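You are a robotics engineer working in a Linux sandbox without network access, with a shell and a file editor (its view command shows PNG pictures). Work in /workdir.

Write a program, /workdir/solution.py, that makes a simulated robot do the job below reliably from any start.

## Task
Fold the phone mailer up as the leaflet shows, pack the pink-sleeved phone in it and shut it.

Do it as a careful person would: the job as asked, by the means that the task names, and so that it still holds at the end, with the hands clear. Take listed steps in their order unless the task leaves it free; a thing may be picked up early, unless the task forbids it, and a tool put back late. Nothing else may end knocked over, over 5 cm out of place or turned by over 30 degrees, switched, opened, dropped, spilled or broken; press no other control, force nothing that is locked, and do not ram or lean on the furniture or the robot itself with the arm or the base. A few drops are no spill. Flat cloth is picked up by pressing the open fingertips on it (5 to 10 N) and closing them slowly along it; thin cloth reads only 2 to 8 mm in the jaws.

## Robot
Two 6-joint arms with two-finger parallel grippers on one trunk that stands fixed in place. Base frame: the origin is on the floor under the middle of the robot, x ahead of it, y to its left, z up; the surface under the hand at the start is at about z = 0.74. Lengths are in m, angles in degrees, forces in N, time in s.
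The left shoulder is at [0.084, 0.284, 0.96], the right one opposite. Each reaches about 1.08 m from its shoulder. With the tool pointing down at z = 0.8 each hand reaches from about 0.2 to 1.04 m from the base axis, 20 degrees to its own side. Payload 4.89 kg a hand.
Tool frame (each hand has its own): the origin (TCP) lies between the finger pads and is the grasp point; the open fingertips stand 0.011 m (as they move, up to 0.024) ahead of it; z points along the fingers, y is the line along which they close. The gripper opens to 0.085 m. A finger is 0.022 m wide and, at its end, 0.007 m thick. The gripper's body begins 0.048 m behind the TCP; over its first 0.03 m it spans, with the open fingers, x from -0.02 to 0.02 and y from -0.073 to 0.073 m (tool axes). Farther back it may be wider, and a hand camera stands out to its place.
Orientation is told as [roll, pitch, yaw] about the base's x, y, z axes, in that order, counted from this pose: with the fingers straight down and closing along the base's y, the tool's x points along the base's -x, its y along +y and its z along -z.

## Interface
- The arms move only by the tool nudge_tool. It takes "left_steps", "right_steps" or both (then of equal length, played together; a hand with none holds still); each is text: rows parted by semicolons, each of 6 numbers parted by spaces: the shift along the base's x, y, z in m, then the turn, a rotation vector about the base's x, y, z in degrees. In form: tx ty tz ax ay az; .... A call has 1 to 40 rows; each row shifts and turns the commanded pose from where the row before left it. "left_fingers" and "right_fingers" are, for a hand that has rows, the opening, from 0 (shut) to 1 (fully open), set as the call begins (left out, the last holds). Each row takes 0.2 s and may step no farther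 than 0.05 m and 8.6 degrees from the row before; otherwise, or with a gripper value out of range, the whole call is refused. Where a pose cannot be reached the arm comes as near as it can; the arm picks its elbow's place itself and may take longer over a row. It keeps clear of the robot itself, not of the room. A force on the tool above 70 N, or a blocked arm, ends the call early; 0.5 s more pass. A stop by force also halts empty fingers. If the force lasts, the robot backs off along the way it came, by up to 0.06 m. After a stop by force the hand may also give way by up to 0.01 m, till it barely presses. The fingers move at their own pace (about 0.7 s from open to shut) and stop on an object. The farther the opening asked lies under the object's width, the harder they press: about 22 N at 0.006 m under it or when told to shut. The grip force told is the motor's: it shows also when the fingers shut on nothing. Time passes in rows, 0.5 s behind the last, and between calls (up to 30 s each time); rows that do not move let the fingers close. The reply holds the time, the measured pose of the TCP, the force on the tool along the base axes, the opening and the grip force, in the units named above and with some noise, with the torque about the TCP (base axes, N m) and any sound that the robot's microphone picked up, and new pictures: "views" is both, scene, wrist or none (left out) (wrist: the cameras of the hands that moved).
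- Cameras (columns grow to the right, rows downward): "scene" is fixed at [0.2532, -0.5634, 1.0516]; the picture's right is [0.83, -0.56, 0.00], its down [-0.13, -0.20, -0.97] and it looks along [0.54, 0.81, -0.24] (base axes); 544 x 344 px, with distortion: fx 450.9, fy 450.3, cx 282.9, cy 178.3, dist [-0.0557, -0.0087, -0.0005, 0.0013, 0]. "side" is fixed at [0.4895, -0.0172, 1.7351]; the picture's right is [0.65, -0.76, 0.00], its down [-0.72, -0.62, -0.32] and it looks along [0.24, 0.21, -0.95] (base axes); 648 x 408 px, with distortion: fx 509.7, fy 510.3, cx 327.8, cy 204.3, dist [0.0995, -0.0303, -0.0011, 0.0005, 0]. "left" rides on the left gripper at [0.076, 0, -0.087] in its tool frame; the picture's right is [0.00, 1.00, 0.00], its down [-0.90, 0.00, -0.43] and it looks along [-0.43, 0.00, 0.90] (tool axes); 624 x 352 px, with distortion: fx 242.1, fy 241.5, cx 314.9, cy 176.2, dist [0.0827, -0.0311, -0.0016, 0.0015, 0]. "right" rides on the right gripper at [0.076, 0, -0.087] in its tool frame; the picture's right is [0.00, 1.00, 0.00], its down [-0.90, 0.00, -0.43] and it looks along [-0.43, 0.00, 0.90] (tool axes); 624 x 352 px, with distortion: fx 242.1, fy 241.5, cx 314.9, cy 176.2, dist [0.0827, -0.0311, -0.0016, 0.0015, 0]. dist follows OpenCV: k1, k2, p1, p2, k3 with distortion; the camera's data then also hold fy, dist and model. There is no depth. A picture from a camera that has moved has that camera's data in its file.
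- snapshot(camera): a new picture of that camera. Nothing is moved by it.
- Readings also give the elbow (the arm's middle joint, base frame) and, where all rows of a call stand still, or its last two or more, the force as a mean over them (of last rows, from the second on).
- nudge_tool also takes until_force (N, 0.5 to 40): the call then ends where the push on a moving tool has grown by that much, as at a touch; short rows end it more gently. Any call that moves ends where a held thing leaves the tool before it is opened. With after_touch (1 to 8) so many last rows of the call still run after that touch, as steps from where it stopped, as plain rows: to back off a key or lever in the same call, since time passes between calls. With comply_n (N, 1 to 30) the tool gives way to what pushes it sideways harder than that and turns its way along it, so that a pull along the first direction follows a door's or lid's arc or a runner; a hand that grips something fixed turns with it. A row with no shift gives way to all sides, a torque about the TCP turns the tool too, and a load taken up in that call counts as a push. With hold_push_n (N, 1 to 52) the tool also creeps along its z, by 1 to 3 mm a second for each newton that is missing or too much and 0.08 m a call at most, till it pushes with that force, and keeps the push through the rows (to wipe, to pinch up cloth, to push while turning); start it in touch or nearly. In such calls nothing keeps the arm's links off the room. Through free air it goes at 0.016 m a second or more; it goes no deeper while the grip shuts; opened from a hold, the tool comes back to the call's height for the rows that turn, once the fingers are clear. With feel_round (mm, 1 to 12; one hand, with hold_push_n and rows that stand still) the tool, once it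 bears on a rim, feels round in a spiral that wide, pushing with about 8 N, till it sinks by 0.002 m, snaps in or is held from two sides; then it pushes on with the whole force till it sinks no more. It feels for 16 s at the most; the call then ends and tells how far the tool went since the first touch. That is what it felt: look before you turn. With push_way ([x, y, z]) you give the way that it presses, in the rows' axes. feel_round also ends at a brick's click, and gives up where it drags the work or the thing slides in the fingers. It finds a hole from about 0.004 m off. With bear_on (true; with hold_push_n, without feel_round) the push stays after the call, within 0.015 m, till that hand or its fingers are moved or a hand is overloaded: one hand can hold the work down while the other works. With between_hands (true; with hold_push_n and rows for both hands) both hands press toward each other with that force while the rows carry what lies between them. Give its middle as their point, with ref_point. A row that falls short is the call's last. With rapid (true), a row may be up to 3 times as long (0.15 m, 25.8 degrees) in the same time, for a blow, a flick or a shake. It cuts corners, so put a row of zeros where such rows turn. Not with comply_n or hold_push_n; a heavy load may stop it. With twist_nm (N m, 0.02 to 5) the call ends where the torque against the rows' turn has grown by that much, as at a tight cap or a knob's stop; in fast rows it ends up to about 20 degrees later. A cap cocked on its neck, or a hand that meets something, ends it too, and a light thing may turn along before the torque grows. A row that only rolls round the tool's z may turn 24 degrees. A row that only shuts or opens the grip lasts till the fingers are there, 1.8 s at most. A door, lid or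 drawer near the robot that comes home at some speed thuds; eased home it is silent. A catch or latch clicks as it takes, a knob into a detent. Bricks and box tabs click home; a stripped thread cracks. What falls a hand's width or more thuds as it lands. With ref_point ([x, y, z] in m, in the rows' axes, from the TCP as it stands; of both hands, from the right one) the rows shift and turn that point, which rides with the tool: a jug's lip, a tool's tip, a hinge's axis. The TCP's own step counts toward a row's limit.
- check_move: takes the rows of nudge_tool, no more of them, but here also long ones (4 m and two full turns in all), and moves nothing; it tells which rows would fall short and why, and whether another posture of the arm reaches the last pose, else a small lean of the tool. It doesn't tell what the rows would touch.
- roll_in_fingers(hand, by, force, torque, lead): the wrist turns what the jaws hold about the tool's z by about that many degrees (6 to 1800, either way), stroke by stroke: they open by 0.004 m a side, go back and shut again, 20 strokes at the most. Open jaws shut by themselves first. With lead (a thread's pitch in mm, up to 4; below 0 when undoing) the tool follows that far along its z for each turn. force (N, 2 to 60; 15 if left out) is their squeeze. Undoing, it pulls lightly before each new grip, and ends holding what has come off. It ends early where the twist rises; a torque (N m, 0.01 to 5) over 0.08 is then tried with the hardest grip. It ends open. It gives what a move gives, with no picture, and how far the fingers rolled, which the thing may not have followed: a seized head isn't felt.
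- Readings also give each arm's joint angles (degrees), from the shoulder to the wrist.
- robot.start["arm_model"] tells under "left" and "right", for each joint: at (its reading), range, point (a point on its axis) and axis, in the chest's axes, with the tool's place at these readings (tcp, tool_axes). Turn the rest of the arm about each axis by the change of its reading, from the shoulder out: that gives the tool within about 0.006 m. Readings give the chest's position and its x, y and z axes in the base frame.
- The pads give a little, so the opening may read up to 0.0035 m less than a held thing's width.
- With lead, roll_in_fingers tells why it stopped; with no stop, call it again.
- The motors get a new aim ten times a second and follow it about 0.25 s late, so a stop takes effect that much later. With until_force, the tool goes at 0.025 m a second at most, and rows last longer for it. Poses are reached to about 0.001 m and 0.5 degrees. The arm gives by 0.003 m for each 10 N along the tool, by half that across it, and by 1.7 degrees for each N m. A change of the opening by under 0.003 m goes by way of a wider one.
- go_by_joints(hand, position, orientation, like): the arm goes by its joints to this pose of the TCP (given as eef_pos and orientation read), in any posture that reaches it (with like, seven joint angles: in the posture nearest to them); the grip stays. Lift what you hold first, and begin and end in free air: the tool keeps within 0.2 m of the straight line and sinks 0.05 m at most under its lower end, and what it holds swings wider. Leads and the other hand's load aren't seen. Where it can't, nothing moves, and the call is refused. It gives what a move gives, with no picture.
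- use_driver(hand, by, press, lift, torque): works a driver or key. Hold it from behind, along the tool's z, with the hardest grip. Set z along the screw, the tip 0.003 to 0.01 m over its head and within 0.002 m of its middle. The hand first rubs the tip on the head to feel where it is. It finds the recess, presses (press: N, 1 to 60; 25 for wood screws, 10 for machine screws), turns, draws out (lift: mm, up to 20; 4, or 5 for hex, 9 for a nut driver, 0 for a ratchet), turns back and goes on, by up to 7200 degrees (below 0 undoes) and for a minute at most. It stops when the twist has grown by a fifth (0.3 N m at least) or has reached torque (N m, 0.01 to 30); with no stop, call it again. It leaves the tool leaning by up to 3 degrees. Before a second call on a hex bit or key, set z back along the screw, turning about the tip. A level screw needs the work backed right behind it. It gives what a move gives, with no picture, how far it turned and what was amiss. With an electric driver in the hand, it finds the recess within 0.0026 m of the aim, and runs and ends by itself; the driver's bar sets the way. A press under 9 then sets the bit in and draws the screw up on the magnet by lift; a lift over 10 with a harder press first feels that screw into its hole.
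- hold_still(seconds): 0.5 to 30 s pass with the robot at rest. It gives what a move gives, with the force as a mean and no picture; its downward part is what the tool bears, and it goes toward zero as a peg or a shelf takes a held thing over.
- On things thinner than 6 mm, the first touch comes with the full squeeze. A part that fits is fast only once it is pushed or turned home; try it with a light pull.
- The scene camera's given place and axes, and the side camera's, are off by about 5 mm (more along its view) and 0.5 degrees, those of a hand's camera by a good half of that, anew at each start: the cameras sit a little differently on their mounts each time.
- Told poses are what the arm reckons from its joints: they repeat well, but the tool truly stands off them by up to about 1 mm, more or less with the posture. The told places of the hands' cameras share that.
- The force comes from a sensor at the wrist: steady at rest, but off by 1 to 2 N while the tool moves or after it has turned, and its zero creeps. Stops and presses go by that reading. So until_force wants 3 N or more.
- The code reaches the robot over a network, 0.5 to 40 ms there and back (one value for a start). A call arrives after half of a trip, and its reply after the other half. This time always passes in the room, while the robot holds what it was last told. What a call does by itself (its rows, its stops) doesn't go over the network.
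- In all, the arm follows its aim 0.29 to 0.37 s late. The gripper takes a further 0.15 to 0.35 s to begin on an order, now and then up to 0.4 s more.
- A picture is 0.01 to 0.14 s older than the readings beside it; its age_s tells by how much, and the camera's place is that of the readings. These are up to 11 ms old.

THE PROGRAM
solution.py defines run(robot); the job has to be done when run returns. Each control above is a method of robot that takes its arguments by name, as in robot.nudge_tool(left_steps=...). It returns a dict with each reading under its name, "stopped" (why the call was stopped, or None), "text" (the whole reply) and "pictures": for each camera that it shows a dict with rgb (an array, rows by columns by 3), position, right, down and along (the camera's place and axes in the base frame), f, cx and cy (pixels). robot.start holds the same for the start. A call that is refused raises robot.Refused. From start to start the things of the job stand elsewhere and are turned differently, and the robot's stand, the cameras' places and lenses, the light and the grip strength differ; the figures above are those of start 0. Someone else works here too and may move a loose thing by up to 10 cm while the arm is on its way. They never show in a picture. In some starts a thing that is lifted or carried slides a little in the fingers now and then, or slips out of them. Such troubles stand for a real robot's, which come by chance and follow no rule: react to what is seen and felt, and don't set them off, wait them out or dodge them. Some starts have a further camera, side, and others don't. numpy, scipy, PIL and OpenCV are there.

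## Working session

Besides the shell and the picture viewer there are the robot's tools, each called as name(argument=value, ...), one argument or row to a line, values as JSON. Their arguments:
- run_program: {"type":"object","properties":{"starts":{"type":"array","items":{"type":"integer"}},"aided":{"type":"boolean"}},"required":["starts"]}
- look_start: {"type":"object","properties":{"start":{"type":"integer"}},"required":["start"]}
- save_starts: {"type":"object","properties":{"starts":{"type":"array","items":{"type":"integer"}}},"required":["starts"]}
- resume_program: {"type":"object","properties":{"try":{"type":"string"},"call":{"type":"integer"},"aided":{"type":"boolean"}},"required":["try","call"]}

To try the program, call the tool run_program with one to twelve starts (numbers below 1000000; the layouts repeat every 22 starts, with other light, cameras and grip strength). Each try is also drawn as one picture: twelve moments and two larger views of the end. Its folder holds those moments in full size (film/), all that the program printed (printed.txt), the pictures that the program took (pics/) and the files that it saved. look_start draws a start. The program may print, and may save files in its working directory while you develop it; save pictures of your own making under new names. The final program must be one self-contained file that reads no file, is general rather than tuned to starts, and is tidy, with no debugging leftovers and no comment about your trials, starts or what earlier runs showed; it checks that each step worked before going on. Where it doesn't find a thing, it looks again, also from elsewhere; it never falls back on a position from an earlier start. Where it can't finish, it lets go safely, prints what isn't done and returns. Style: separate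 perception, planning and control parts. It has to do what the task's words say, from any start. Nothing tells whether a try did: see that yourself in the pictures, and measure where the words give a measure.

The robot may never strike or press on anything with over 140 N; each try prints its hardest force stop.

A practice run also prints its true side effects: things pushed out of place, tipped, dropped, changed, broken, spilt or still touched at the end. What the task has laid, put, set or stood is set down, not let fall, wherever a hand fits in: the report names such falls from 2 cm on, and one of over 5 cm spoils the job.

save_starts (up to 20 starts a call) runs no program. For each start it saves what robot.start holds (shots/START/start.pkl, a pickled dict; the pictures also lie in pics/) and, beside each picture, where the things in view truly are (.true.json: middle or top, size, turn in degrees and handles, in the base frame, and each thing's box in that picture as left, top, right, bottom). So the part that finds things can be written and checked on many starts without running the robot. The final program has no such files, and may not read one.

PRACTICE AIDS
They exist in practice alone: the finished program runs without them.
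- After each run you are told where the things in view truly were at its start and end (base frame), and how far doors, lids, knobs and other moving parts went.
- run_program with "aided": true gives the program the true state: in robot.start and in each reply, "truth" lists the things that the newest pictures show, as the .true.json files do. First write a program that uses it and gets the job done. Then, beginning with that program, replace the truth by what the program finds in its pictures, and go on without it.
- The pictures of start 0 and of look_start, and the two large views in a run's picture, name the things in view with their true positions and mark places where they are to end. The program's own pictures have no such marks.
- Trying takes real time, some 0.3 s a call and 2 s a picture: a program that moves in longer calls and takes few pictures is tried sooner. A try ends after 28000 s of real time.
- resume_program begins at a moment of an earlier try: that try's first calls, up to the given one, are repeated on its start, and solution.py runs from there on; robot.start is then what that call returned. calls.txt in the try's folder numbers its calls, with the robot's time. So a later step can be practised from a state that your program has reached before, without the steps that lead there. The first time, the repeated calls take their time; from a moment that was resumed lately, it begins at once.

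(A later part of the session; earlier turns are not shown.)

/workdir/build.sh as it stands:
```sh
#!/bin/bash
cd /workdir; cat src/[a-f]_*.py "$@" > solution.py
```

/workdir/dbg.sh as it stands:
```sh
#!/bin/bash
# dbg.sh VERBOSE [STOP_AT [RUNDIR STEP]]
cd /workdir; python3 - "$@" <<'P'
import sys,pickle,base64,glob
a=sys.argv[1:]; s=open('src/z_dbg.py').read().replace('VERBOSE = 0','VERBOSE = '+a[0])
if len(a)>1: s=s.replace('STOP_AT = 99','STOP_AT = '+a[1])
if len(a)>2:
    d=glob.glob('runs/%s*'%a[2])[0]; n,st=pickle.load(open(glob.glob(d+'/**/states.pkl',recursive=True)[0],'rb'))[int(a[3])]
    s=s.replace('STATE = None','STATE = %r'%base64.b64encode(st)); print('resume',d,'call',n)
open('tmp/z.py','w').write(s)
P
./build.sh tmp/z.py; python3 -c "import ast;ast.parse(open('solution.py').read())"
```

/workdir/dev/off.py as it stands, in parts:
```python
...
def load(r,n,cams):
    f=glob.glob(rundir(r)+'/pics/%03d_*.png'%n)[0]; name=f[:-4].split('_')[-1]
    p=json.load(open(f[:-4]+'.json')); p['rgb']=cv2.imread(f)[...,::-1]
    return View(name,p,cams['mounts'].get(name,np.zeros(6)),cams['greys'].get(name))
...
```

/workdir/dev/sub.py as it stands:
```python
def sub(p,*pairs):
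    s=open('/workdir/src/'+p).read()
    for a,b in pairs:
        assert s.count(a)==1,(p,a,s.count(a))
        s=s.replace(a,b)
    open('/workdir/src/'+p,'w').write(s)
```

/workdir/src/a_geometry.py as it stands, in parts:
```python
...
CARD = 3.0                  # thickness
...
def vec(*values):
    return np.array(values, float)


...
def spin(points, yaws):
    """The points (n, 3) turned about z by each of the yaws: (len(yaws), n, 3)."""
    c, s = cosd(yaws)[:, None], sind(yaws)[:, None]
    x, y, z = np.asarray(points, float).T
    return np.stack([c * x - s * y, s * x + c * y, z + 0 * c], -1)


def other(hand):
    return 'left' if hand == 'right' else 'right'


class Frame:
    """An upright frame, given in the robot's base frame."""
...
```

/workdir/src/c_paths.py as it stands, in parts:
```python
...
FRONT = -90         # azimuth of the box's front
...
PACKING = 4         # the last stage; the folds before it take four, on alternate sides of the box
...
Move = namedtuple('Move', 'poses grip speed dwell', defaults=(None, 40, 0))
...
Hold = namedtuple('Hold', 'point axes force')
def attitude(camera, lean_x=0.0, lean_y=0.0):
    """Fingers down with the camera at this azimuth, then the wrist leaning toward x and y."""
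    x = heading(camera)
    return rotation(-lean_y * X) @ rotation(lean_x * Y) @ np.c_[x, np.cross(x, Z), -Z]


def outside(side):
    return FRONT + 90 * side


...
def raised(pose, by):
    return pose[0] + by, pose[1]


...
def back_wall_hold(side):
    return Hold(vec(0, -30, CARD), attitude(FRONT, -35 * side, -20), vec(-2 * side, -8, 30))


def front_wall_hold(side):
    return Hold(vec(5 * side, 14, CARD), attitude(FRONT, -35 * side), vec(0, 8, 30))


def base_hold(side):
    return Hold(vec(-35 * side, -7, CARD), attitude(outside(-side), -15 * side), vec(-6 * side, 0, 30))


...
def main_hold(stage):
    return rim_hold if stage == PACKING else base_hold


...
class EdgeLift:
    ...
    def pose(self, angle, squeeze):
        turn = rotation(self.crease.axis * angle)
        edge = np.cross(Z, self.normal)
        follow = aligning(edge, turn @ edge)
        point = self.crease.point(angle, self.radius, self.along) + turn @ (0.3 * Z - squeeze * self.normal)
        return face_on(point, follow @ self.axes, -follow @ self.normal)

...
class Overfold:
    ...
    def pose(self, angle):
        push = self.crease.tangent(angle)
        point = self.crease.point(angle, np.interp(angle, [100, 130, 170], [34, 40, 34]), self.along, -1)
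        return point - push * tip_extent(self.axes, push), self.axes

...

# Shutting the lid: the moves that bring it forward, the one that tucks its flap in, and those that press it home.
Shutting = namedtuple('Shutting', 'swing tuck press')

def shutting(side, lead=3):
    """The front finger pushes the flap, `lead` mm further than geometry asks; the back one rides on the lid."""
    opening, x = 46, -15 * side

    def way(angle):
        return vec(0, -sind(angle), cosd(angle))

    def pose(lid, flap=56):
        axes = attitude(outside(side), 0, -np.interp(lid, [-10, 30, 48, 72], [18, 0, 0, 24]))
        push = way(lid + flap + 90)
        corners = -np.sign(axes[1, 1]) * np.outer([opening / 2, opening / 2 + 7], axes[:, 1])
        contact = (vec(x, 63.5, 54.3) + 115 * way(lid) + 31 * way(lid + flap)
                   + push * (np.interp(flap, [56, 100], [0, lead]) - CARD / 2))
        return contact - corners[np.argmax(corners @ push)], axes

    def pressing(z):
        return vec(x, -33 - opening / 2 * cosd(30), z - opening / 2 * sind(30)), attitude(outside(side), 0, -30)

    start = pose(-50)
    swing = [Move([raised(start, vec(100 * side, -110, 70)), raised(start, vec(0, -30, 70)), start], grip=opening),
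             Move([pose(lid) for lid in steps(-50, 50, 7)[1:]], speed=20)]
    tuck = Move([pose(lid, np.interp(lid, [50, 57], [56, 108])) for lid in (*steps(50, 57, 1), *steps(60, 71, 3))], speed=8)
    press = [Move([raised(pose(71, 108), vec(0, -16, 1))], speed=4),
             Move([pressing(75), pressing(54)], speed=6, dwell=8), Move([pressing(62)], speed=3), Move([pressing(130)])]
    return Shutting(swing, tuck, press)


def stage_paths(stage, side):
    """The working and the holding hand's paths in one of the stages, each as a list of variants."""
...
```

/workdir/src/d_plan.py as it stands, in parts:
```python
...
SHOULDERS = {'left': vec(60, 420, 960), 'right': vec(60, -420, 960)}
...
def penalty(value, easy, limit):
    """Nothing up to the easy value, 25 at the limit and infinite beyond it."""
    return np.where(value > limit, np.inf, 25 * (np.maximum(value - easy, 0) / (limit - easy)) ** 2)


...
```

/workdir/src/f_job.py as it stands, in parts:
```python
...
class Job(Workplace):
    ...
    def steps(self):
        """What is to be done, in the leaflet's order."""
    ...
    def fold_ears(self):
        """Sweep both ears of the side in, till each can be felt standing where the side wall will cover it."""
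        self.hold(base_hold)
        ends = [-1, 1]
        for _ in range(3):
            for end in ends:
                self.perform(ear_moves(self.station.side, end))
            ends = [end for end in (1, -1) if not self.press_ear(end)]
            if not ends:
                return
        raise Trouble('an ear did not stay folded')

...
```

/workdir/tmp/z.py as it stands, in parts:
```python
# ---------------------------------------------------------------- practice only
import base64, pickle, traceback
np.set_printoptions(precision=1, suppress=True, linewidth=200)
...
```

```bash
cd /workdir; cat src/d_plan.py
```

```text
# ============================================================================
# Planning: the arms' reach, and where the box is worked on
# ============================================================================

SHOULDERS = {'left': vec(60, 420, 960), 'right': vec(60, -420, 960)}
ROW_TURN = 8.0          # the most that a row turns the tool
TRAVEL_HEIGHT = 240.0   # of the fingertips over the table: above the standing lid
PHONE_ROOM = 66.0       # between the blank's outline and the phone's middle line

# Where the box lies in one stage, on which of its sides the work is, and by which hand.
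Station = namedtuple('Station', 'frame side hand')


def arm_state(hand, tips, cameras, ways):
    """The length from shoulder to wrist and the last joint's angle, for fingertips with these x and z axes."""
    sign = 1 if hand == 'right' else -1
    wrist = tips - 266 * ways - SHOULDERS[hand]
    swing = (np.arctan2(wrist[..., 1], wrist[..., 0])
             - np.arcsin(sign * 134 / np.maximum(np.hypot(wrist[..., 0], wrist[..., 1]), 134)))
    out = np.stack([np.cos(swing), np.sin(swing), 0 * swing], -1)
    link = np.cross(ways, np.cross(Z, out))
    link /= np.linalg.norm(link, axis=-1, keepdims=True)
    joint = wrist - 100 * link
    roll = np.arctan2((np.cross(cameras, link) * ways).sum(-1), -(link * cameras).sum(-1))
    return np.hypot((joint * out).sum(-1), joint[..., 2]), np.degrees(roll)


def penalty(value, easy, limit):
    """Nothing up to the easy value, 25 at the limit and infinite beyond it."""
    return np.where(value > limit, np.inf, 25 * (np.maximum(value - easy, 0) / (limit - easy)) ** 2)


def strains(hand, poses, origins, yaws):
    """How hard it is for the arm to pass these poses with their frame at each place; inf if it cannot."""
    tips, cameras, ways = (spin(part, yaws) for part in zip(*[(p, axes[:, 0], axes[:, 2]) for p, axes in poses]))
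    stretch, roll = arm_state(hand, tips + origins[:, None], cameras, ways)
    wraps = (np.abs(np.diff(roll, axis=1)) > 180).any(1)
    return (penalty(stretch.max(1), 770, 808) + penalty(-stretch.min(1), -300, -230)
            + penalty(np.abs(roll).max(1) + 360 * wraps, 150, 171))


def strain(hand, poses, frame=BASE):
    return strains(hand, poses, frame.origin[None], vec(frame.yaw))[0]


def glide(hand, start, goal, speed):
    """Poses from start to goal, one for each row; the hand rolls the way that its last joint allows."""
    shift, tilt = goal[0] - start[0], rotvec_of(aligning(start[1][:, 2], goal[1][:, 2]))
    roll = azimuth(start[1].T @ rotation(-tilt) @ goal[1][:, 0])
    paths = []
    for turn in (roll, roll - np.copysign(360, roll)):
        rows = max(1, np.linalg.norm(shift) / speed, np.hypot(np.linalg.norm(tilt), turn) / ROW_TURN)
        path = [(start[0] + share * shift, rotation(share * tilt) @ start[1] @ rotation(share * turn * Z))
                for share in np.linspace(0, 1, int(np.ceil(rows - 1e-6)) + 1)]
        points, axes = map(np.array, zip(*path))
        paths.append(path[1:])
        if np.abs(np.diff(arm_state(hand, points, axes[:, :, 0], axes[:, :, 2])[1])).max() < 180:
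            return paths[-1]
    return paths[0]


def station_costs(stage, side, hand, origins, yaws, edge):
    """For each place of the box: the cost of doing a stage there, with this hand on this side."""
    def depth(points):
        return edge.from_base(spin(points, yaws) + origins[:, None])[..., 0].min(1)

    pressed = main_hold(stage)(side)
    facing = np.abs(wrap(yaws + outside(side) - azimuth(SHOULDERS[hand] - SHOULDERS[other(hand)])))
    costs = (penalty(-depth(grid([-105, 105], [-61, 61], [0])), -5, 18 if stage == PACKING else 55)
             + penalty(-depth([pressed.point, back_wall_hold(side).point, 60 * Y]), -30, -10)
             + penalty(facing, 55, 80))
    work, hold = stage_paths(stage, side)
    for arm, paths in ((other(hand), hold), (hand, work)):
        hardest = np.zeros(len(costs))
        for variants in paths:
            left = np.isfinite(costs + hardest)
            easiest = np.min([strains(arm, poses, origins[left], yaws[left]) for poses in variants], 0)
            hardest[left] = np.maximum(hardest[left], easiest)
        costs += hardest
    return costs


def cost_at(frame, stations, stage, edge):
    """The cost of this stage and of the following ones at its station, were the box in this frame."""
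    return sum(station_costs(later, station.side, station.hand, frame.origin[None], vec(frame.yaw), edge)[0]
               for later, station in enumerate(stations)
               if later >= stage and station.frame is stations[stage].frame)


def room_for(points, origins, yaws):
    """For each place of the blank: its distance from each of the points."""
    offsets = points[:, :2] - origins[:, None, :2]
    c, s = cosd(yaws)[:, None], sind(yaws)[:, None]
    x, y = np.abs(c * offsets[..., 0] + s * offsets[..., 1]), c * offsets[..., 1] - s * offsets[..., 0]
    return np.min([np.hypot(np.maximum(x - width, 0), np.maximum(np.abs(y - middle) - depth, 0))
                   for width, middle, depth in ((215, 0, 56), (154, 0, 112), (135, 110, 111), (87, 160, 114))], 0)


def spare_room(phone, blank, origins, yaws, flat):
    """For each place of the mailer: how much further off than needed the phone lies.

    The flat blank is dragged there; later, the box with its side walls spread is turned round there.
    """
    line = phone.to_base(grid([-45, 0, 45], [0], [0]))
    if not flat:
        return np.linalg.norm((line - origins[:, None])[..., :2], axis=2).min(1) - 222 - PHONE_ROOM
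    return np.min([room_for(line, blank.origin + share * (origins - blank.origin),
                            blank.yaw + share * wrap(yaws - blank.yaw)).min(1) - PHONE_ROOM + 18 * (share < 1)
                   for share in steps(0.1, 1, 0.1)], 0)


def in_the_way(phone, blank, stations, margin=0):
    first = stations[0].frame
    return any(spare_room(phone, blank, frame.origin[None], vec(frame.yaw), frame is first)[0] < margin
               for frame, _, _ in stations)


def plan_stations(blank, table, phone):
    """The stages' stations.

    Where both arms reach well, the box stays in one place and the hands take
    turns.  Else one arm does all of the work, and turns the box round between
    the stages.
    """
    places = grid(steps(20, 220, 10), np.arange(table.first + 320, table.last - 319, 25), np.arange(0, 360, 10))
    origins = np.r_[[blank.origin], table.edge.to_base(places * (1, 1, 0))]
    yaws = np.r_[blank.yaw, places[:, 2] + table.edge.yaw]
    crowded = {flat: spare_room(phone, blank, origins, yaws, flat) < 0 for flat in (True, False)}
    costs = {(stage, side, hand): station_costs(stage, side, hand, origins, yaws, table.edge)
             for stage in range(PACKING + 1) for side in (1, -1) for hand in HANDS}

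    def best(costs, start):
        effort = np.linalg.norm(origins - start.origin, axis=1) / 60 + np.abs(wrap(yaws - start.yaw)) / 30
        totals = costs + effort + 2 * (effort > 0)
        return totals.min(), Frame(origins[totals.argmin()], yaws[totals.argmin()])

    plans = []
    for side in (1, -1):
        for hand in HANDS:
            roles = [(side, hand), (-side, other(hand))] * 2 + [(-side, other(hand))]
            total = sum(costs[(stage, *role)] for stage, role in enumerate(roles))
            total, frame = best(total + 15 * crowded[True], blank)
            plans.append((total, [Station(frame, *role) for role in roles]))
            total, frame, stations = 60, blank, []
            for stage, (stage_side, _) in enumerate(roles):
                cost, frame = best(costs[stage, stage_side, hand] + 8 * crowded[stage == 0], frame)
                total += cost
                stations.append(Station(frame, stage_side, hand))
            plans.append((total, stations))
    total, stations = min(plans, key=lambda plan: plan[0])
    if np.isinf(total):
        raise Trouble('there is no place on the table where both arms can work')
    return stations


def plan_drag(blank, goal, edge, hands):
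    """A hand and its poses for a stroke that drags the flat blank toward the goal, and where that leads.

    The fingertips press on an outer side wall.  The card lags behind them, so
    they go further than it is to go.
    """
    distance, angle = blank.gap(goal)
    strokes = []
    for shorter in (1, 2, 4):
        end = blank.toward(goal, min(1, 45 / max(angle, 1), 170 / max(distance, 1)) / shorter)
        for side in (1, -1):
            first, last = (frame.to_base(130 * side * X) for frame in (blank, end))
            for camera in (0, 180):
                poses = [(first + 1.15 * share * (last - first),
                          attitude(blank.yaw + camera + 1.35 * share * (end.yaw - blank.yaw)))
                         for share in steps(0, 1, 0.125)]
                tips = np.array([point + way * axes[:, 1] for point, axes in poses for way in (-46, 46)])
                overhang = penalty(-edge.from_base(tips)[:, 0].min(), -20, -4)
                strokes += [(strain(hand, [raised(poses[0], 70 * Z), *poses, raised(poses[-1], 70 * Z)])
                             + overhang + 10 * shorter + 5 * rank, hand, poses, end)
                            for rank, hand in enumerate(hands)]
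    cost, *stroke = min(strokes, key=lambda stroke: stroke[0])
    if np.isinf(cost):
        raise Trouble('the blank cannot be reached')
    return stroke


def plan_carry(box, goal, hands):
    """A hand and its poses on the front wall that take the box toward the goal, and where that leads."""
    carries, short_way = [], wrap(goal.yaw - box.yaw)
    for turn in (short_way, short_way - np.copysign(360, short_way)):
        for reach in (1, 0.5):
            frames = [box.toward(goal, share, turn) for share in np.linspace(0, reach, 25)]
            for camera in (0, 180):
                poses = [frame.pose_to_base((vec(0, -59, 22), attitude(camera))) for frame in frames]
                carries += [(strain(hand, [raised(poses[0], 90 * Z), *poses, raised(poses[-1], 90 * Z)])
                             + abs(turn) / 20 + 20 / reach + 5 * rank, hand, poses, frames[-1])
                            for rank, hand in enumerate(hands)]
    cost, *carry = min(carries, key=lambda carry: carry[0])
    if np.isinf(cost):
        raise Trouble('the box cannot be reached')
    return carry


def plan_transfer(phone, goal, hands, leans=(0, 15, -15, 30, -30, 38, -38)):
    """A hand and its poses for taking the phone and for setting it down at the goal; or None."""
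    options = []
    for lean in leans:
        for camera in (0, 180):
            grip = vec(lean * 2 / 3, 0, 8 + 11 * abs(sind(lean))), attitude(camera, lean)
            if grip[1][2, 0] < -sind(20):
                continue
            for turn in (0, 180):
                ends = [frame.pose_to_base(grip) for frame in (phone, Frame(goal.origin, goal.yaw + turn))]
                options += [(sum(strain(hand, [end, raised(end, 85 * Z)]) for end in ends) + abs(lean) / 2
                             + np.linalg.norm(rotvec_of(ends[1][1] @ ends[0][1].T)) / 60 + 5 * rank, hand, *ends)
                            for rank, hand in enumerate(hands)]
    cost, *transfer = min(options, key=lambda option: option[0])
    return transfer if np.isfinite(cost) else None


def easy_to_pack(phone, stations):
    """Whether a hand can bring the phone to the box while it is upright enough to miss the lid's wings."""
    return plan_transfer(phone, stations[-1].frame, HANDS, (0, 15, -15)) is not None


def plan_parking(phone, table, blank, stations):
    """A bare place for the phone, out of the mailer's way and in reach; or None."""
    points = table.edge.to_base(grid(steps(70, 330, 20), steps(table.first + 110, table.last - 110, 20), [0]))
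    around = grid(steps(-80, 80, 20), steps(-60, 60, 20), [0]) @ table.edge.axes.T
    own = np.abs(phone.from_base(points[:, None] + around))
    own = (own[..., 0] < PHONE_LENGTH / 2 + 30) & (own[..., 1] < PHONE_WIDTH / 2 + 30)
    free = ((map_lookup(table.bare, points[:, None] + around) > 0.45) | own).mean(1) > 0.95
    ends = np.array([phone.origin, stations[-1].frame.origin])
    for point in sorted(points[free], key=lambda point: np.linalg.norm(point - ends)):
        place = Frame(point, table.edge.yaw)
        if (not in_the_way(place, blank, stations, margin=25)
                and min(strain(hand, [place.pose_to_base((85 * Z, attitude(180)))]) for hand in HANDS) < 3
                and easy_to_pack(place, stations) and plan_transfer(phone, place, HANDS)):
            return place
    return None


def toward_shoulder(hand, point):
    return unit((SHOULDERS[hand] - point) * (1, 1, 0))


def lookout_pose(hand, target, distance, turn=0):
    """High over the table at this distance from the shoulder, with the camera looking toward the target."""
    back = toward_shoulder(hand, target)
    point = SHOULDERS[hand] - distance * back
    return vec(*point[:2], target[2] + TRAVEL_HEIGHT), attitude(azimuth(back) + turn)


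def overlook_pose(hand, target, back=80):
    """The lookout nearest to the target from which the camera has it well in view."""
    distance = np.linalg.norm((SHOULDERS[hand] - target)[:2]) - back
    return lookout_pose(hand, target, np.clip(distance, 400, 820))


def way_round(box, start, goal):
    """The points to pass between start and goal so as to keep clear of the standing lid."""
    def clear(a, b):
        x, y, z = np.linspace(box.from_base(a), box.from_base(b), 40)[3:-3].T
        return not ((np.abs(x) < 205) & (y > -15) & (y < 245) & (z < TRAVEL_HEIGHT - 10)).any()

    level = min(start[2], goal[2]) - box.origin[2]
    ways = [[]]
    for side in (1, -1):
        front, back = (box.to_base(vec(225 * side, y, level)) for y in (-40, 265))
        ways += [[front], [back], [front, back], [back, front]]
    ways = [[start, *way, goal] for way in ways]
    return min(ways, key=lambda way: sum(np.linalg.norm(b - a) + 1000 * (not clear(a, b))
                                         for a, b in zip(way, way[1:])))[1:-1]
```

```bash
cd /workdir; awk '/^# 16 /{p=1} p' runs/050_start42/log.txt | sed -n 27,62p | sed 's/\.[0-9] / /g; s/\.[0-9])/)/g' | cut -c1-130; for s in 27 30 31 55 34 36 37 38 39 40; do awk '/^# 16 /{p=1} p' runs/050_start$s/log.txt | grep -E 'TF=1[0-9][0-9]|STOP' | head -2| sed 's/ H(.*)//' | cut -c1-100; done; cat dev/tplan.py; sed -n 1,137p src/a_geometry.py | grep -E '^def |^class |^[A-Z_]+ ='
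```

```text
394 n r(-15 -53 118) F(1 -0 -3) o46 H(-0 4 31) TF=64 L=53
395 n r(158 -60 169) F(-0 -0 0) o0 H(0 4 30)
396 n l(-105 -3 65) F(2 3 -3) o0 H(-0 -0 -0)
397 n l(-150 -49 114) F(2 3 -3) o0 H(0 0 0)
398 n l(-172 -282 238) F(1 2 -2) o0 H(-0 -0 -0)
399 h r(158 -60 169) F(-0 0 -0) o0 H(2 2 -2)
400 n r(158 -60 169) F(-0 -0 -0) o0 H(2 2 -2)
401 s err(0 -1 -0)
402 n r(160 -60 169) F(-0 -0 -0) o0 H(2 2 -3)
403 n r(160 -60 169) F(-0 -0 -0) o0 H(2 2 -3)
404 n r(160 -60 169) F(-0 0 -0) o0 H(2 2 -3)
405 s err(0 2 -0)
406 n l(-150 -49 114) F(2 3 -3) o0 H(-0 0 -0)
407 n l(-150 -49 114) F(2 3 -3) o0 H(-0 0 -0)
408 n l(-106 -33 87) F(2 2 -3) o0 H(-0 -0 -0)
409 n l(-106 -4 62) F(2 3 -3) o0 H(-0 -0 -0)
410 n l(-106 -4 54) F(3 4 2) o0 H(-0 -0 -0)
411 n l(-105 -4 54) F(2 -3 23) o0 H(-0 0 -0)
412 n l(-105 -4 54) F(1 2 25) o0 H(-0 0 -0)
413 n l(-105 -4 54) F(-0 2 26) o0 H(-0 -0 -0)
414 s err(0 1 -0)
415 s err(0 1 -0)
416 n r(160 -60 170) F(2 -1 -2) o46 H(-0 2 26)
417 n r(-14 177 168) F(2 -0 -3) o46 H(-0 2 25)
418 n r(-14 -32 121) F(2 -1 -2) o46 H(0 5 24)
419 n r(-15 -25 70) F(2 -6 -1) o47 H(1 5 25) TF=111 L=82 BW=84
420 n r(-15 -39 70) F(1 -0 -3) o46 H(0 5 24) TF=94
421 n r(-15 -53 43) F(0 -1 -1) o46 H(0 4 25) TF=84 L=95
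422 h r(-14 -53 43) F(1 -1 -2) o46 H(1 4 25)
423 n r(-14 -53 50) F(2 -0 -4) o46 H(1 4 25)
424 n r(-14 -54 119) F(2 -1 -4) o46 H(1 4 24)
425 n r(159 -61 170) F(-0 0 -0) o0 H(1 4 26)
426 n l(-105 -5 65) F(2 3 -3) o0 H(-0 -0 -0)
427 n l(-149 -50 115) F(2 2 -3) o0 H(-0 0 -0)
428 n l(-171 -287 240) F(2 1 -2) o0 H(-0 -0 -0)
429 h r(159 -60 170) F(-0 0 -0) o0 H(2 2 -2)
412 n r(-15.4 -25.7 69.8) F(-0.8 -6.2 4.6) o46 TF=117 L=68
413 n r(-14.7 -39.1 71.6) F(-0.5 1.4 5.0) o46 TF=100 L=70
473 n r(-14.5 -25.5 70.3) F(-1.5 -1.7 5.1) o47 TF=116 L=75 BW=89
393 n r(-14.6 -26.1 69.8) F(-0.6 -3.4 -0.4) o47 TF=116 L=70
394 n r(-14.5 -38.9 71.8) F(0.1 4.0 -0.5) o46 TF=101
445 n r(-15.1 -24.1 69.4) F(0.8 -18.2 2.6) o47 TF=117 L=76
376 n l(15.0 -25.6 71.2) F(0.7 -6.4 2.1) o47 TF=116 L=70
377 n l(14.3 -39.8 71.6) F(1.1 1.1 0.9) o47 TF=101
401 n r(-15.5 -25.7 71.2) F(1.0 0.7 3.9) o47 TF=117 L=69
402 n r(-15.1 -39.6 72.0) F(1.9 7.9 1.8) o46 TF=102
381 n r(-15.3 -25.5 69.8) F(0.3 -8.2 9.3) o47 TF=117 L=73 BW=89
417 n r(-14.4 -25.8 69.6) F(1.6 -8.2 2.6) o48 TF=116 L=72
418 n r(-13.8 -39.6 70.2) F(0.4 -2.0 0.4) o46 TF=101
403 n r(-14.8 -24.7 72.2) F(4.2 -3.1 0.8) o48 TF=117 L=66
404 n r(-14.8 -34.4 71.6) F(3.4 -2.0 -0.7) o46: the held thing left the tool;
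404 n r(-15.5 -24.6 69.4) F(-1.2 -4.8 1.6) o47 TF=117 L=70 BW=90
405 n r(-14.6 -38.7 71.1) F(-1.1 0.8 1.7) o46 TF=100 BW=92
# tplan.py N.. : stations and their costs; min cost of each stage for the mode-2 hand
exec(open('/workdir/dev/off.py').read())
for s in map(int,sys.argv[1:]):
    st=pickle.load(open(f'shots/{s}/start.pkl','rb'))
    T={t['name']:t for f in glob.glob(f'shots/{s}/pics/*.true.json') for t in json.load(open(f))['things']}
    p=T['pink-sleeved phone']; P=Frame((*vec(*p['centre'][:2])*1000,740),p['yaw']+90)
    V=[View(n,st['pictures'][n],np.zeros(6)) for n in('left','right','scene')]
    b=find_blank(V,740); [v.balance(b) for v in V]; tb=find_table(V,b)
    print(s,'span',tb.first,tb.last,'edge',*['%s %.0f'%(h[0],-tb.edge.from_base(SHOULDERS[h])[0]) for h in HANDS],'yaw %.1f'%tb.edge.yaw,end=' ')
    try: S=plan_stations(b,tb,P)
    except Trouble as e:
        print(e); places=grid(steps(20,220,10),np.arange(tb.first+320,tb.last-319,25),np.arange(0,360,10))
        o=tb.edge.to_base(places*(1,1,0)); y=places[:,2]+tb.edge.yaw
        for h in HANDS: print(h,[[round(min(999,station_costs(k,sd,h,o,y,tb.edge).min())) for k in range(4)] for sd in(1,-1)])
        continue
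    d=lambda f:'(%.0f %.0f %.0f)'%(*tb.edge.from_base(f.origin)[:2],wrap(f.yaw-tb.edge.yaw))
    print(*['%s%+d %s c%.0f'%(x.hand[0],x.side,d(x.frame),cost_at(x.frame,S,i,tb.edge)) for i,x in enumerate(S) if i==0 or x.frame is not S[0].frame])
HANDS = ('left', 'right')
TABLE_HEIGHT = 740.0        # until a fingertip has felt it
CARD = 3.0                  # thickness
RIM = 56.0                  # height of a rolled side wall
INNER_WALL = [(158, -56), (213, -53), (213, -41), (216, -41), (216, -21), (213, -21),
HALF_OUTLINE = [(10, -112), (100, -112), (130, -108), (154, -94), (154, -62), *INNER_WALL,
OUTLINE = np.array(HALF_OUTLINE + [(-x, y) for x, y in HALF_OUTLINE[::-1]], float)
class Trouble(Exception):
def vec(*values):
def unit(v):
def sind(angle):
def cosd(angle):
def heading(angle):
def azimuth(v):
def wrap(angle):
def rotation(rotvec):
def rotvec_of(matrix):
def aligning(a, b):
def steps(first, last, step):
def grid(*axes):
def spin(points, yaws):
def other(hand):
class Frame:
BASE = Frame((0, 0, 0), 0)
```

```bash
cd /workdir; cat > tmp/p.py <<'P'
exec(open('dev/sub.py').read())
sub('d_plan.py',
 ('''def arm_state(hand, tips, cameras, ways):
    """The length from shoulder to wrist and the last joint's angle, for fingertips with these x and z axes."""
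    sign = 1 if hand == 'right' else -1
    wrist = tips - 266 * ways - SHOULDERS[hand]
    swing = (np.arctan2(wrist[..., 1], wrist[..., 0])
             - np.arcsin(sign * 134 / np.maximum(np.hypot(wrist[..., 0], wrist[..., 1]), 134)))
    out = np.stack([np.cos(swing), np.sin(swing), 0 * swing], -1)
    link = np.cross(ways, np.cross(Z, out))
    link /= np.linalg.norm(link, axis=-1, keepdims=True)
    joint = wrist - 100 * link
    roll = np.arctan2((np.cross(cameras, link) * ways).sum(-1), -(link * cameras).sum(-1))
    return np.hypot((joint * out).sum(-1), joint[..., 2]), np.degrees(roll)
''','''def wrist_links(hand, tips, ways):
    """For fingertips that point these ways: the wrist from the shoulder, the arm's heading, and the link between."""
    wrist = tips - 266 * ways - SHOULDERS[hand]
    swing = (np.arctan2(wrist[..., 1], wrist[..., 0])
             - np.arcsin(OFFSETS[hand] / np.maximum(np.hypot(wrist[..., 0], wrist[..., 1]), abs(OFFSETS[hand]))))
    out = np.stack([np.cos(swing), np.sin(swing), 0 * swing], -1)
    link = np.cross(ways, np.cross(Z, out))
    return wrist, out, link / np.linalg.norm(link, axis=-1, keepdims=True)


def arm_state(hand, tips, cameras, ways):
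    """The length from shoulder to wrist and the last joint's angle, for fingertips with these x and z axes."""
    wrist, out, link = wrist_links(hand, tips, ways)
    joint = wrist - 100 * link
    roll = np.arctan2((np.cross(cameras, link) * ways).sum(-1), -(link * cameras).sum(-1))
    return np.hypot((joint * out).sum(-1), joint[..., 2]), np.degrees(roll)


def skeleton(hand, tips, ways):
    """Points along the upper arm, the forearm and the wrist."""
    wrist, out, link = wrist_links(hand, tips, ways)
    aside = OFFSETS[hand] * np.cross(Z, out)
    end = wrist - 100 * link - aside
    length = np.linalg.norm(end, axis=-1, keepdims=True)
    along = np.minimum((UPPER_ARM ** 2 - FOREARM ** 2 + length ** 2) / (2 * length), UPPER_ARM)
    elbow = (along * end + np.sqrt(UPPER_ARM ** 2 - along ** 2) * np.cross(end, np.cross(Z, out))) / length
    points = [share * elbow + aside for share in (0.6, 0.8, 1)]
    points += [elbow + share * (end - elbow) for share in steps(0.25, 1, 0.25)] + [end + aside, wrist]
    return SHOULDERS[hand] + np.stack(points, -2)


def placed(poses, origins, yaws):
    """The poses' points, x axes and z axes, with their frame at each of the places."""
    tips, cameras, ways = (spin(part, yaws) for part in zip(*[(p, axes[:, 0], axes[:, 2]) for p, axes in poses]))
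    return tips + origins[:, None], cameras, ways


def arm_gaps(hand, poses, held, origins, yaws):
    """For each place: the least distance between this arm in the poses and the other one in the held pose."""
    mine, theirs = (skeleton(arm, *placed(own, origins, yaws)[::2]) for arm, own in ((hand, poses), (other(hand), [held])))
    return np.min([np.linalg.norm(mine - theirs[:, :, [index]], axis=-1).min((1, 2))
                   for index in range(theirs.shape[2])], 0)
'''),
 ('''    tips, cameras, ways = (spin(part, yaws) for part in zip(*[(p, axes[:, 0], axes[:, 2]) for p, axes in poses]))
    stretch, roll = arm_state(hand, tips + origins[:, None], cameras, ways)
''','''    stretch, roll = arm_state(hand, *placed(poses, origins, yaws))
'''),
 ('''ROW_TURN = 8.0 ''','''OFFSETS = {'left': -134.0, 'right': 134.0}   # of the upper arm and the wrist, sideways from the forearm's plane
UPPER_ARM, FOREARM = 425.0, 392.0
ROW_TURN = 8.0 '''))
P
python3 tmp/p.py; cat dev/off.py; cat > dev/gaps.py <<'P'
# gaps.py RUNGLOB : least arm-arm distance per stage at the box frames of runs
exec(open('/workdir/dev/off.py').read())
import base64
for d in sorted(sum([glob.glob('runs/'+g) for g in sys.argv[1:]],[])):
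    if not os.path.exists(d+'/states.pkl'): continue
    S=pickle.load(open(d+'/states.pkl','rb')); out=d[5:]
    for step,stage in ((5,0),(8,1),(11,2),(14,3),(16,4)):
        if step not in S: continue
        mine=pickle.loads(S[step][1])[3]
        if len(mine['stations'])<=stage: continue
        _,_,side,hand=mine['stations'][stage]; F=Frame(*mine['box'])
        work,hold=stage_paths(stage,side); h=main_hold(stage)(side)
        g=[max(arm_gaps(hand,p,(h.point,h.axes),F.origin[None],vec(F.yaw))[0] for p in v) for v in work]
        out+='  s%d %.0f(%d)'%(stage,min(g),np.argmin(g))
    print(out)
P
sed -i 's/^import base64/import base64,os/' dev/gaps.py; python3 dev/gaps.py '050*' '047_start50' '047_start32' '044*' '043*'
```

```text
import pickle,json,time,sys,glob
exec(''.join(open(f).read() for f in sorted(glob.glob('/workdir/src/[a-f]_*.py'))))
np.set_printoptions(precision=1,suppress=True,linewidth=200)
def rundir(r): return glob.glob('/workdir/runs/%s*'%r)[0]
def state(r,i):
    S=pickle.load(open(rundir(r)+'/states.pkl','rb')); _,n,old,mine,arms,cams=pickle.loads(S[i][1]); return Frame(*mine['box']),mine,cams
def load(r,n,cams):
    f=glob.glob(rundir(r)+'/pics/%03d_*.png'%n)[0]; name=f[:-4].split('_')[-1]
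    p=json.load(open(f[:-4]+'.json')); p['rgb']=cv2.imread(f)[...,::-1]
    return View(name,p,cams['mounts'].get(name,np.zeros(6)),cams['greys'].get(name))
def pix(v,P):
    h,w=v.lit.shape; u,vv=np.meshgrid(np.arange(w),np.arange(h)); return np.c_[v.sample(u,P),v.sample(vv,P)]
def draw(v,edges,frame,scale=2):
    im=cv2.resize(np.ascontiguousarray(v.picture['rgb'][...,::-1]),None,fx=scale,fy=scale); im=cv2.convertScaleAbs(im,alpha=1.5)
    found,hs,rays=trace_edges(v,edges,frame,3); pos,ax=v.camera(); P=pix(v,frame.to_base(v.silhouette(edges,frame)))
    for p in P:
        if np.isfinite(p).all(): cv2.circle(im,tuple(((p+.5)*scale).astype(int)),1,(0,0,255),-1)
    for p in pix(v,pos+rays@ax):
        if np.isfinite(p).all(): cv2.circle(im,tuple(((p+.5)*scale).astype(int)),1,(0,255,0),-1)
    return im
043_start26  s1 153(7)
044_start22  s0 142(2)  s1 190(5)  s2 182(4)  s3 162(2)
044_start23  s0 173(2)  s1 190(5)  s2 182(4)  s3 162(2)
044_start24  s0 164(2)  s1 190(5)  s2 182(4)  s3 162(2)
044_start25  s0 134(2)  s1 190(5)  s2 182(4)  s3 162(2)
044_start26  s0 174(2)  s1 153(7)  s2 182(4)  s3 136(2)
044_start28  s0 79(2)  s1 162(7)
044_start33  s0 79(2)
044_start43  s0 162(2)  s1 150(7)  s2 182(4)  s3 133(2)
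047_start32  s0 174(2)  s1 190(5)  s2 182(4)  s3 162(2)
047_start50  s0 79(2)  s1 161(7)  s2 142(3)  s3 162(2)
050_start27  s0 167(2)  s1 190(5)  s2 182(4)  s3 162(2)  s4 179(1)
050_start30  s0 79(2)  s1 169(7)  s2 144(3)  s3 145(1)  s4 166(1)
050_start31  s0 174(2)  s1 190(5)  s2 182(4)  s3 162(2)  s4 173(1)
050_start34  s0 173(2)  s1 190(5)  s2 182(4)  s3 162(2)  s4 179(1)
050_start36  s0 173(2)  s1 190(5)  s2 182(4)  s3 162(2)  s4 179(1)
050_start37  s0 146(2)  s1 190(5)  s2 182(4)  s3 162(2)  s4 179(1)
050_start38  s0 174(2)  s1 190(5)  s2 182(4)  s3 162(2)  s4 172(1)
050_start39  s0 174(2)  s1 190(5)  s2 182(4)  s3 162(2)  s4 175(1)
050_start40  s0 174(2)  s1 190(5)  s2 182(4)  s3 162(2)  s4 173(1)
050_start41  s0 174(2)  s1 190(5)  s2 182(4)  s3 162(2)  s4 173(1)
050_start42  s0 173(2)  s1 190(5)  s2 182(4)  s3 162(2)  s4 177(1)
050_start55  s0 79(2)  s1 162(7)  s2 140(3)  s3 151(1)  s4 155(1)
```

```bash
cd /workdir; cat > dev/gaps.py <<'P'
# gaps.py RUNGLOB : least limb-to-wrist distance per stage and fold at the box frames of runs
exec(open('/workdir/dev/off.py').read())
import os
def gap(hand,p,h,F):
    a,b=(skeleton(arm,*placed(own,F.origin[None],vec(F.yaw))[::2])[0] for arm,own in ((hand,p),(other(hand),[(h.point,h.axes)])))
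    D=np.linalg.norm(a[:,:,None]-b[0][None,None],axis=-1); D[:,6:,6:]=999
    i=np.unravel_index(D.argmin(),D.shape); return D.min(),i
for d in sorted(sum([glob.glob('runs/'+g) for g in sys.argv[1:]],[])):
    if not os.path.exists(d+'/states.pkl'): continue
    S=pickle.load(open(d+'/states.pkl','rb')); out=d[5:]
    for step,stage in ((5,0),(8,1),(11,2),(14,3),(16,4)):
        if step not in S: continue
        mine=pickle.loads(S[step][1])[3]
        if len(mine['stations'])<=stage: continue
        _,_,side,hand=mine['stations'][stage]; F=Frame(*mine['box'])
        work,hold=stage_paths(stage,side)
        hs=[main_hold(stage)(side)]*len(work)
        if stage==0: hs[1:3]=back_wall_hold(side),front_wall_hold(side)
        g=[max(gap(hand,p,h,F) for p in v) for v,h in zip(work,hs)]
        k=np.argmin([x[0] for x in g])
        out+='  s%d %.0f(f%d p%d %d-%d)'%(stage,g[k][0],k,*g[k][1])
        if stage==0 and d[-2:] in('55','30'): out+=str([round(x[0]) for x in g])
    print(out)
P
python3 dev/gaps.py '050_start[235]?' '047_start50' '044_start2[68]' 044_start43 044_start33; grep -l 'would m' runs/*/printed.txt
```

```text
044_start26  s0 351(f1 p2 2-8)  s1 270(f1 p1 1-8)  s2 359(f4 p22 5-8)  s3 259(f2 p17 5-8)
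044_start28  s0 167(f3 p1 0-8)  s1 298(f2 p2 0-7)
044_start33  s0 165(f3 p1 1-8)
044_start43  s0 348(f2 p2 8-5)  s1 260(f1 p1 1-8)  s2 357(f4 p22 5-8)  s3 250(f1 p51 1-8)
047_start50  s0 152(f3 p1 0-8)  s1 289(f2 p2 0-8)  s2 289(f3 p12 5-8)  s3 331(f2 p17 5-8)
050_start27  s0 347(f2 p3 8-5)  s1 381(f5 p33 8-5)  s2 354(f4 p22 7-5)  s3 336(f2 p17 8-5)  s4 326(f1 p36 8-5)
050_start30  s0 160(f3 p1 0-8)[299, 361, 197, 160, 207, 240, 249]  s1 314(f2 p2 0-7)  s2 290(f3 p12 5-8)  s3 301(f1 p22 5-8)  s4 304(f1 p3 5-8)
050_start31  s0 359(f2 p3 8-5)  s1 376(f5 p33 8-5)  s2 352(f4 p22 7-5)  s3 329(f2 p17 8-5)  s4 312(f1 p36 8-5)
050_start34  s0 353(f2 p3 8-5)  s1 377(f5 p33 8-5)  s2 354(f4 p22 7-5)  s3 333(f2 p17 8-5)  s4 322(f1 p36 8-5)
050_start36  s0 352(f2 p4 8-5)  s1 379(f5 p33 8-5)  s2 352(f4 p22 7-5)  s3 334(f2 p17 8-5)  s4 322(f1 p36 8-5)
050_start37  s0 316(f2 p17 8-5)  s1 381(f7 p12 5-8)  s2 348(f4 p22 8-5)  s3 343(f2 p17 5-8)  s4 356(f1 p3 5-8)
050_start38  s0 359(f2 p3 8-5)  s1 376(f5 p33 8-5)  s2 351(f4 p22 7-5)  s3 330(f2 p17 8-5)  s4 310(f1 p36 8-5)
050_start39  s0 355(f2 p4 8-5)  s1 378(f5 p33 8-5)  s2 351(f4 p22 7-5)  s3 332(f2 p17 8-5)  s4 316(f1 p36 8-5)
050_start55  s0 134(f3 p1 1-8)[307, 377, 193, 134, 207, 241, 250]  s1 298(f2 p2 2-8)  s2 283(f3 p12 5-8)  s3 307(f1 p22 5-8)  s4 282(f1 p3 5-8)
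runs/050_start55/printed.txt
```

```bash
cd /workdir; cat > tmp/p.py <<'P'
exec(open('dev/sub.py').read())
sub('d_plan.py',
 ('''    """Points along the upper arm, the forearm and the wrist."""''','''    """Points along the upper arm and the forearm, and the wrist's middle."""'''),
 ('''    points = [share * elbow + aside for share in (0.6, 0.8, 1)]
    points += [elbow + share * (end - elbow) for share in steps(0.25, 1, 0.25)] + [end + aside, wrist]
    return SHOULDERS[hand] + np.stack(points, -2)
''','''    limbs = ([share * elbow + aside for share in (0.6, 0.8, 1)]
             + [elbow + share * (end - elbow) for share in (0.25, 0.5, 0.75)])
    return SHOULDERS[hand] + np.stack(limbs, -2), SHOULDERS[hand] + wrist[..., None, :]
'''),
 ('''def arm_gaps(hand, poses, held, origins, yaws):
    """For each place: the least distance between this arm in the poses and the other one in the held pose."""
    mine, theirs = (skeleton(arm, *placed(own, origins, yaws)[::2]) for arm, own in ((hand, poses), (other(hand), [held])))
    return np.min([np.linalg.norm(mine - theirs[:, :, [index]], axis=-1).min((1, 2))
                   for index in range(theirs.shape[2])], 0)
''','''def arm_gaps(hand, poses, hold, origins, yaws):
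    """For each place: how near one arm comes to the other's wrist, while this hand passes the poses."""
    limbs, wrists = skeleton(hand, *placed(poses, origins, yaws)[::2])
    held_limbs, held_wrist = skeleton(other(hand), *placed([(hold.point, hold.axes)], origins, yaws)[::2])
    return np.linalg.norm([limbs - held_wrist, held_limbs - wrists], axis=-1).min((0, 2, 3))
'''),
 ('''        costs += hardest
    return costs
''','''        costs += hardest
    left, poses = np.isfinite(costs), [pose for variants in work for pose in variants[0]]
    costs[left] += penalty(-arm_gaps(hand, poses, pressed, origins[left], yaws[left]), -210, -170)
    return costs
'''))
sub('c_paths.py',
 ('''def base_hold(side):''','''def ear_hold(side):
    return Hold(vec(-15 * side, -7, CARD), attitude(FRONT, -35 * side), vec(-4 * side, 0, 30))


def base_hold(side):'''),
 ("return rim_hold if stage == PACKING else base_hold","return {0: ear_hold, PACKING: rim_hold}.get(stage, base_hold)"),
 ("[-10, 30, 48, 72], [18, 0, 0, 24]","[-10, 30, 48, 64], [18, 0, 0, 16]"),
 ('''    tuck = Move([pose(lid, np.interp(lid, [50, 57], [56, 108])) for lid in (*steps(50, 57, 1), *steps(60, 71, 3))], speed=8)
    press = [Move([raised(pose(71, 108), vec(0, -16, 1))], speed=4),
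             Move([pressing(75), pressing(54)], speed=6, dwell=8), Move([pressing(62)], speed=3), Move([pressing(130)])]
''','''    tuck = Move([pose(lid, np.interp(lid, [50, 57, 64, 71], [56, 108, 108, 101]))
                 for lid in (*steps(50, 57, 1), *steps(60, 71, 3))], speed=8)
    press = [Move([raised(tuck.poses[-1], vec(0, -12, 1))], speed=4),
             Move([pressing(75), pressing(54)], speed=6, dwell=8), Move([pressing(62)], speed=3), Move([pressing(110)]),
             Move([behind(84, 95), behind(80, 42)], grip=0), Move([behind(64.5, 42)], speed=3, dwell=3),
             Move([behind(80, 42), behind(80, 120)], speed=15)]
'''),
 ('''    start = pose(-50)
''','''    def behind(y, z):
        return vec(x, y, z), attitude(outside(side))

    start = pose(-50)
'''),
 ('''# Shutting the lid: the moves that bring it forward, the one that tucks its flap in, and those that press it home.''',
  '''# Shutting the lid: the moves that bring it forward, the one that tucks its flap in,
# and those that press it home from above and from behind.'''))
sub('f_job.py',
 ('''        self.hold(base_hold)
        ends''','''        self.hold(main_hold(self.stage))
        ends'''))
P
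python3 tmp/p.py; for s in 27 30 31 55 34 36 37 38 39 40 41; do awk '/^# 16 /{p=1} p' runs/050_start$s/log.txt | grep -B1 -E 'TF=11[0-9]' | head -2| sed 's/.* F(/(/; s/ o4.*//' | tr '\n' ' '; echo; done; ls shots | tr '\n' ' '; time python3 dev/tplan.py 55 11 6 8 4 21 0 5 77 99
```

```text
(-1.4 -2.2 4.8) (-0.8 -6.2 4.6) 
(-0.5 4.7 4.0) (-1.5 -1.7 5.1) 
(1.5 -0.1 -0.7) (-0.6 -3.4 -0.4) 
(-0.1 -10.9 1.7) (0.8 -18.2 2.6) 
(0.2 0.1 1.1) (0.7 -6.4 2.1) 
(1.3 6.4 3.8) (1.0 0.7 3.9) 
(-0.0 -2.2 8.3) (0.3 -8.2 9.3) 
(0.7 -1.7 1.9) (1.6 -8.2 2.6) 
(1.5 2.2 -0.4) (4.2 -3.1 0.8) 
(-0.3 -1.3 1.1) (-1.2 -4.8 1.6) 
(2.0 4.1 1.0) (1.2 -1.6 0.6) 
0 1 10 11 12 13 14 15 16 17 18 19 2 20 21 3 4 5 55 6 7 77 8 9 99 55 span -650.0 570.0 edge l 899 r 298 yaw -45.7 r-1 (80 95 160) c17 r+1 (80 195 -30) c18 r-1 (80 195 170) c15 r+1 (80 195 -40) c21 r+1 (130 195 -30) c0
11 span -580.0 740.0 edge l 864 r 270 yaw -45.0 r-1 (110 115 160) c3 r+1 (110 215 -30) c3 r-1 (100 215 170) c3 r+1 (100 215 -40) c5 r+1 (130 215 -40) c0
6 span -260.0 710.0 edge l 822 r 227 yaw -45.1 r-1 (110 185 170) c2 r+1 (110 210 -50) c1 r-1 (120 260 160) c0 r+1 (120 285 -50) c0 r+1 (150 335 -50) c0
8 span -270.0 630.0 edge l 820 r 230 yaw -44.6 r-1 (140 75 160) c3 r+1 (120 150 -40) c0 r-1 (120 175 160) c0 r+1 (120 200 -50) c0 r+1 (170 250 -50) c0
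4 span -550.0 680.0 edge l 230 r 823 yaw 44.9 l-1 (150 -80 -140) c0 l+1 (120 -55 30) c0 l-1 (100 -55 -110) c0 l+1 (110 -55 0) c0 l+1 (130 -55 20) c0
21 span -490.0 570.0 edge l 815 r 222 yaw -44.9 r-1 (120 -170 160) c2 r+1 (120 -170 -60) c0 r-1 (120 -170 170) c0 r+1 (120 -170 -60) c0 r+1 (120 -170 -60) c0
0 span -600.0 640.0 edge l 506 r 502 yaw -0.3 l-1 (90 -5 -90) c0
5 span -650.0 620.0 edge l 555 r 555 yaw 0.0 l-1 (60 -105 -90) c6
77 span -620.0 580.0 edge l 873 r 279 yaw -45.0 r-1 (100 100 160) c5 r+1 (100 200 -30) c6 r-1 (100 200 170) c4 r+1 (100 200 -40) c8 r+1 (130 200 -40) c0
99 span -350.0 570.0 edge l 868 r 279 yaw -44.5 r-1 (100 95 160) c4 r+1 (100 195 -30) c5 r-1 (100 195 170) c3 r+1 (100 195 -40) c6 r+1 (130 195 -40) c0
real	0m46.188s
user	0m42.770s
sys	0m3.645s
```

```bash
cd /workdir
./dbg.sh 0
```

```text
(no output)
```

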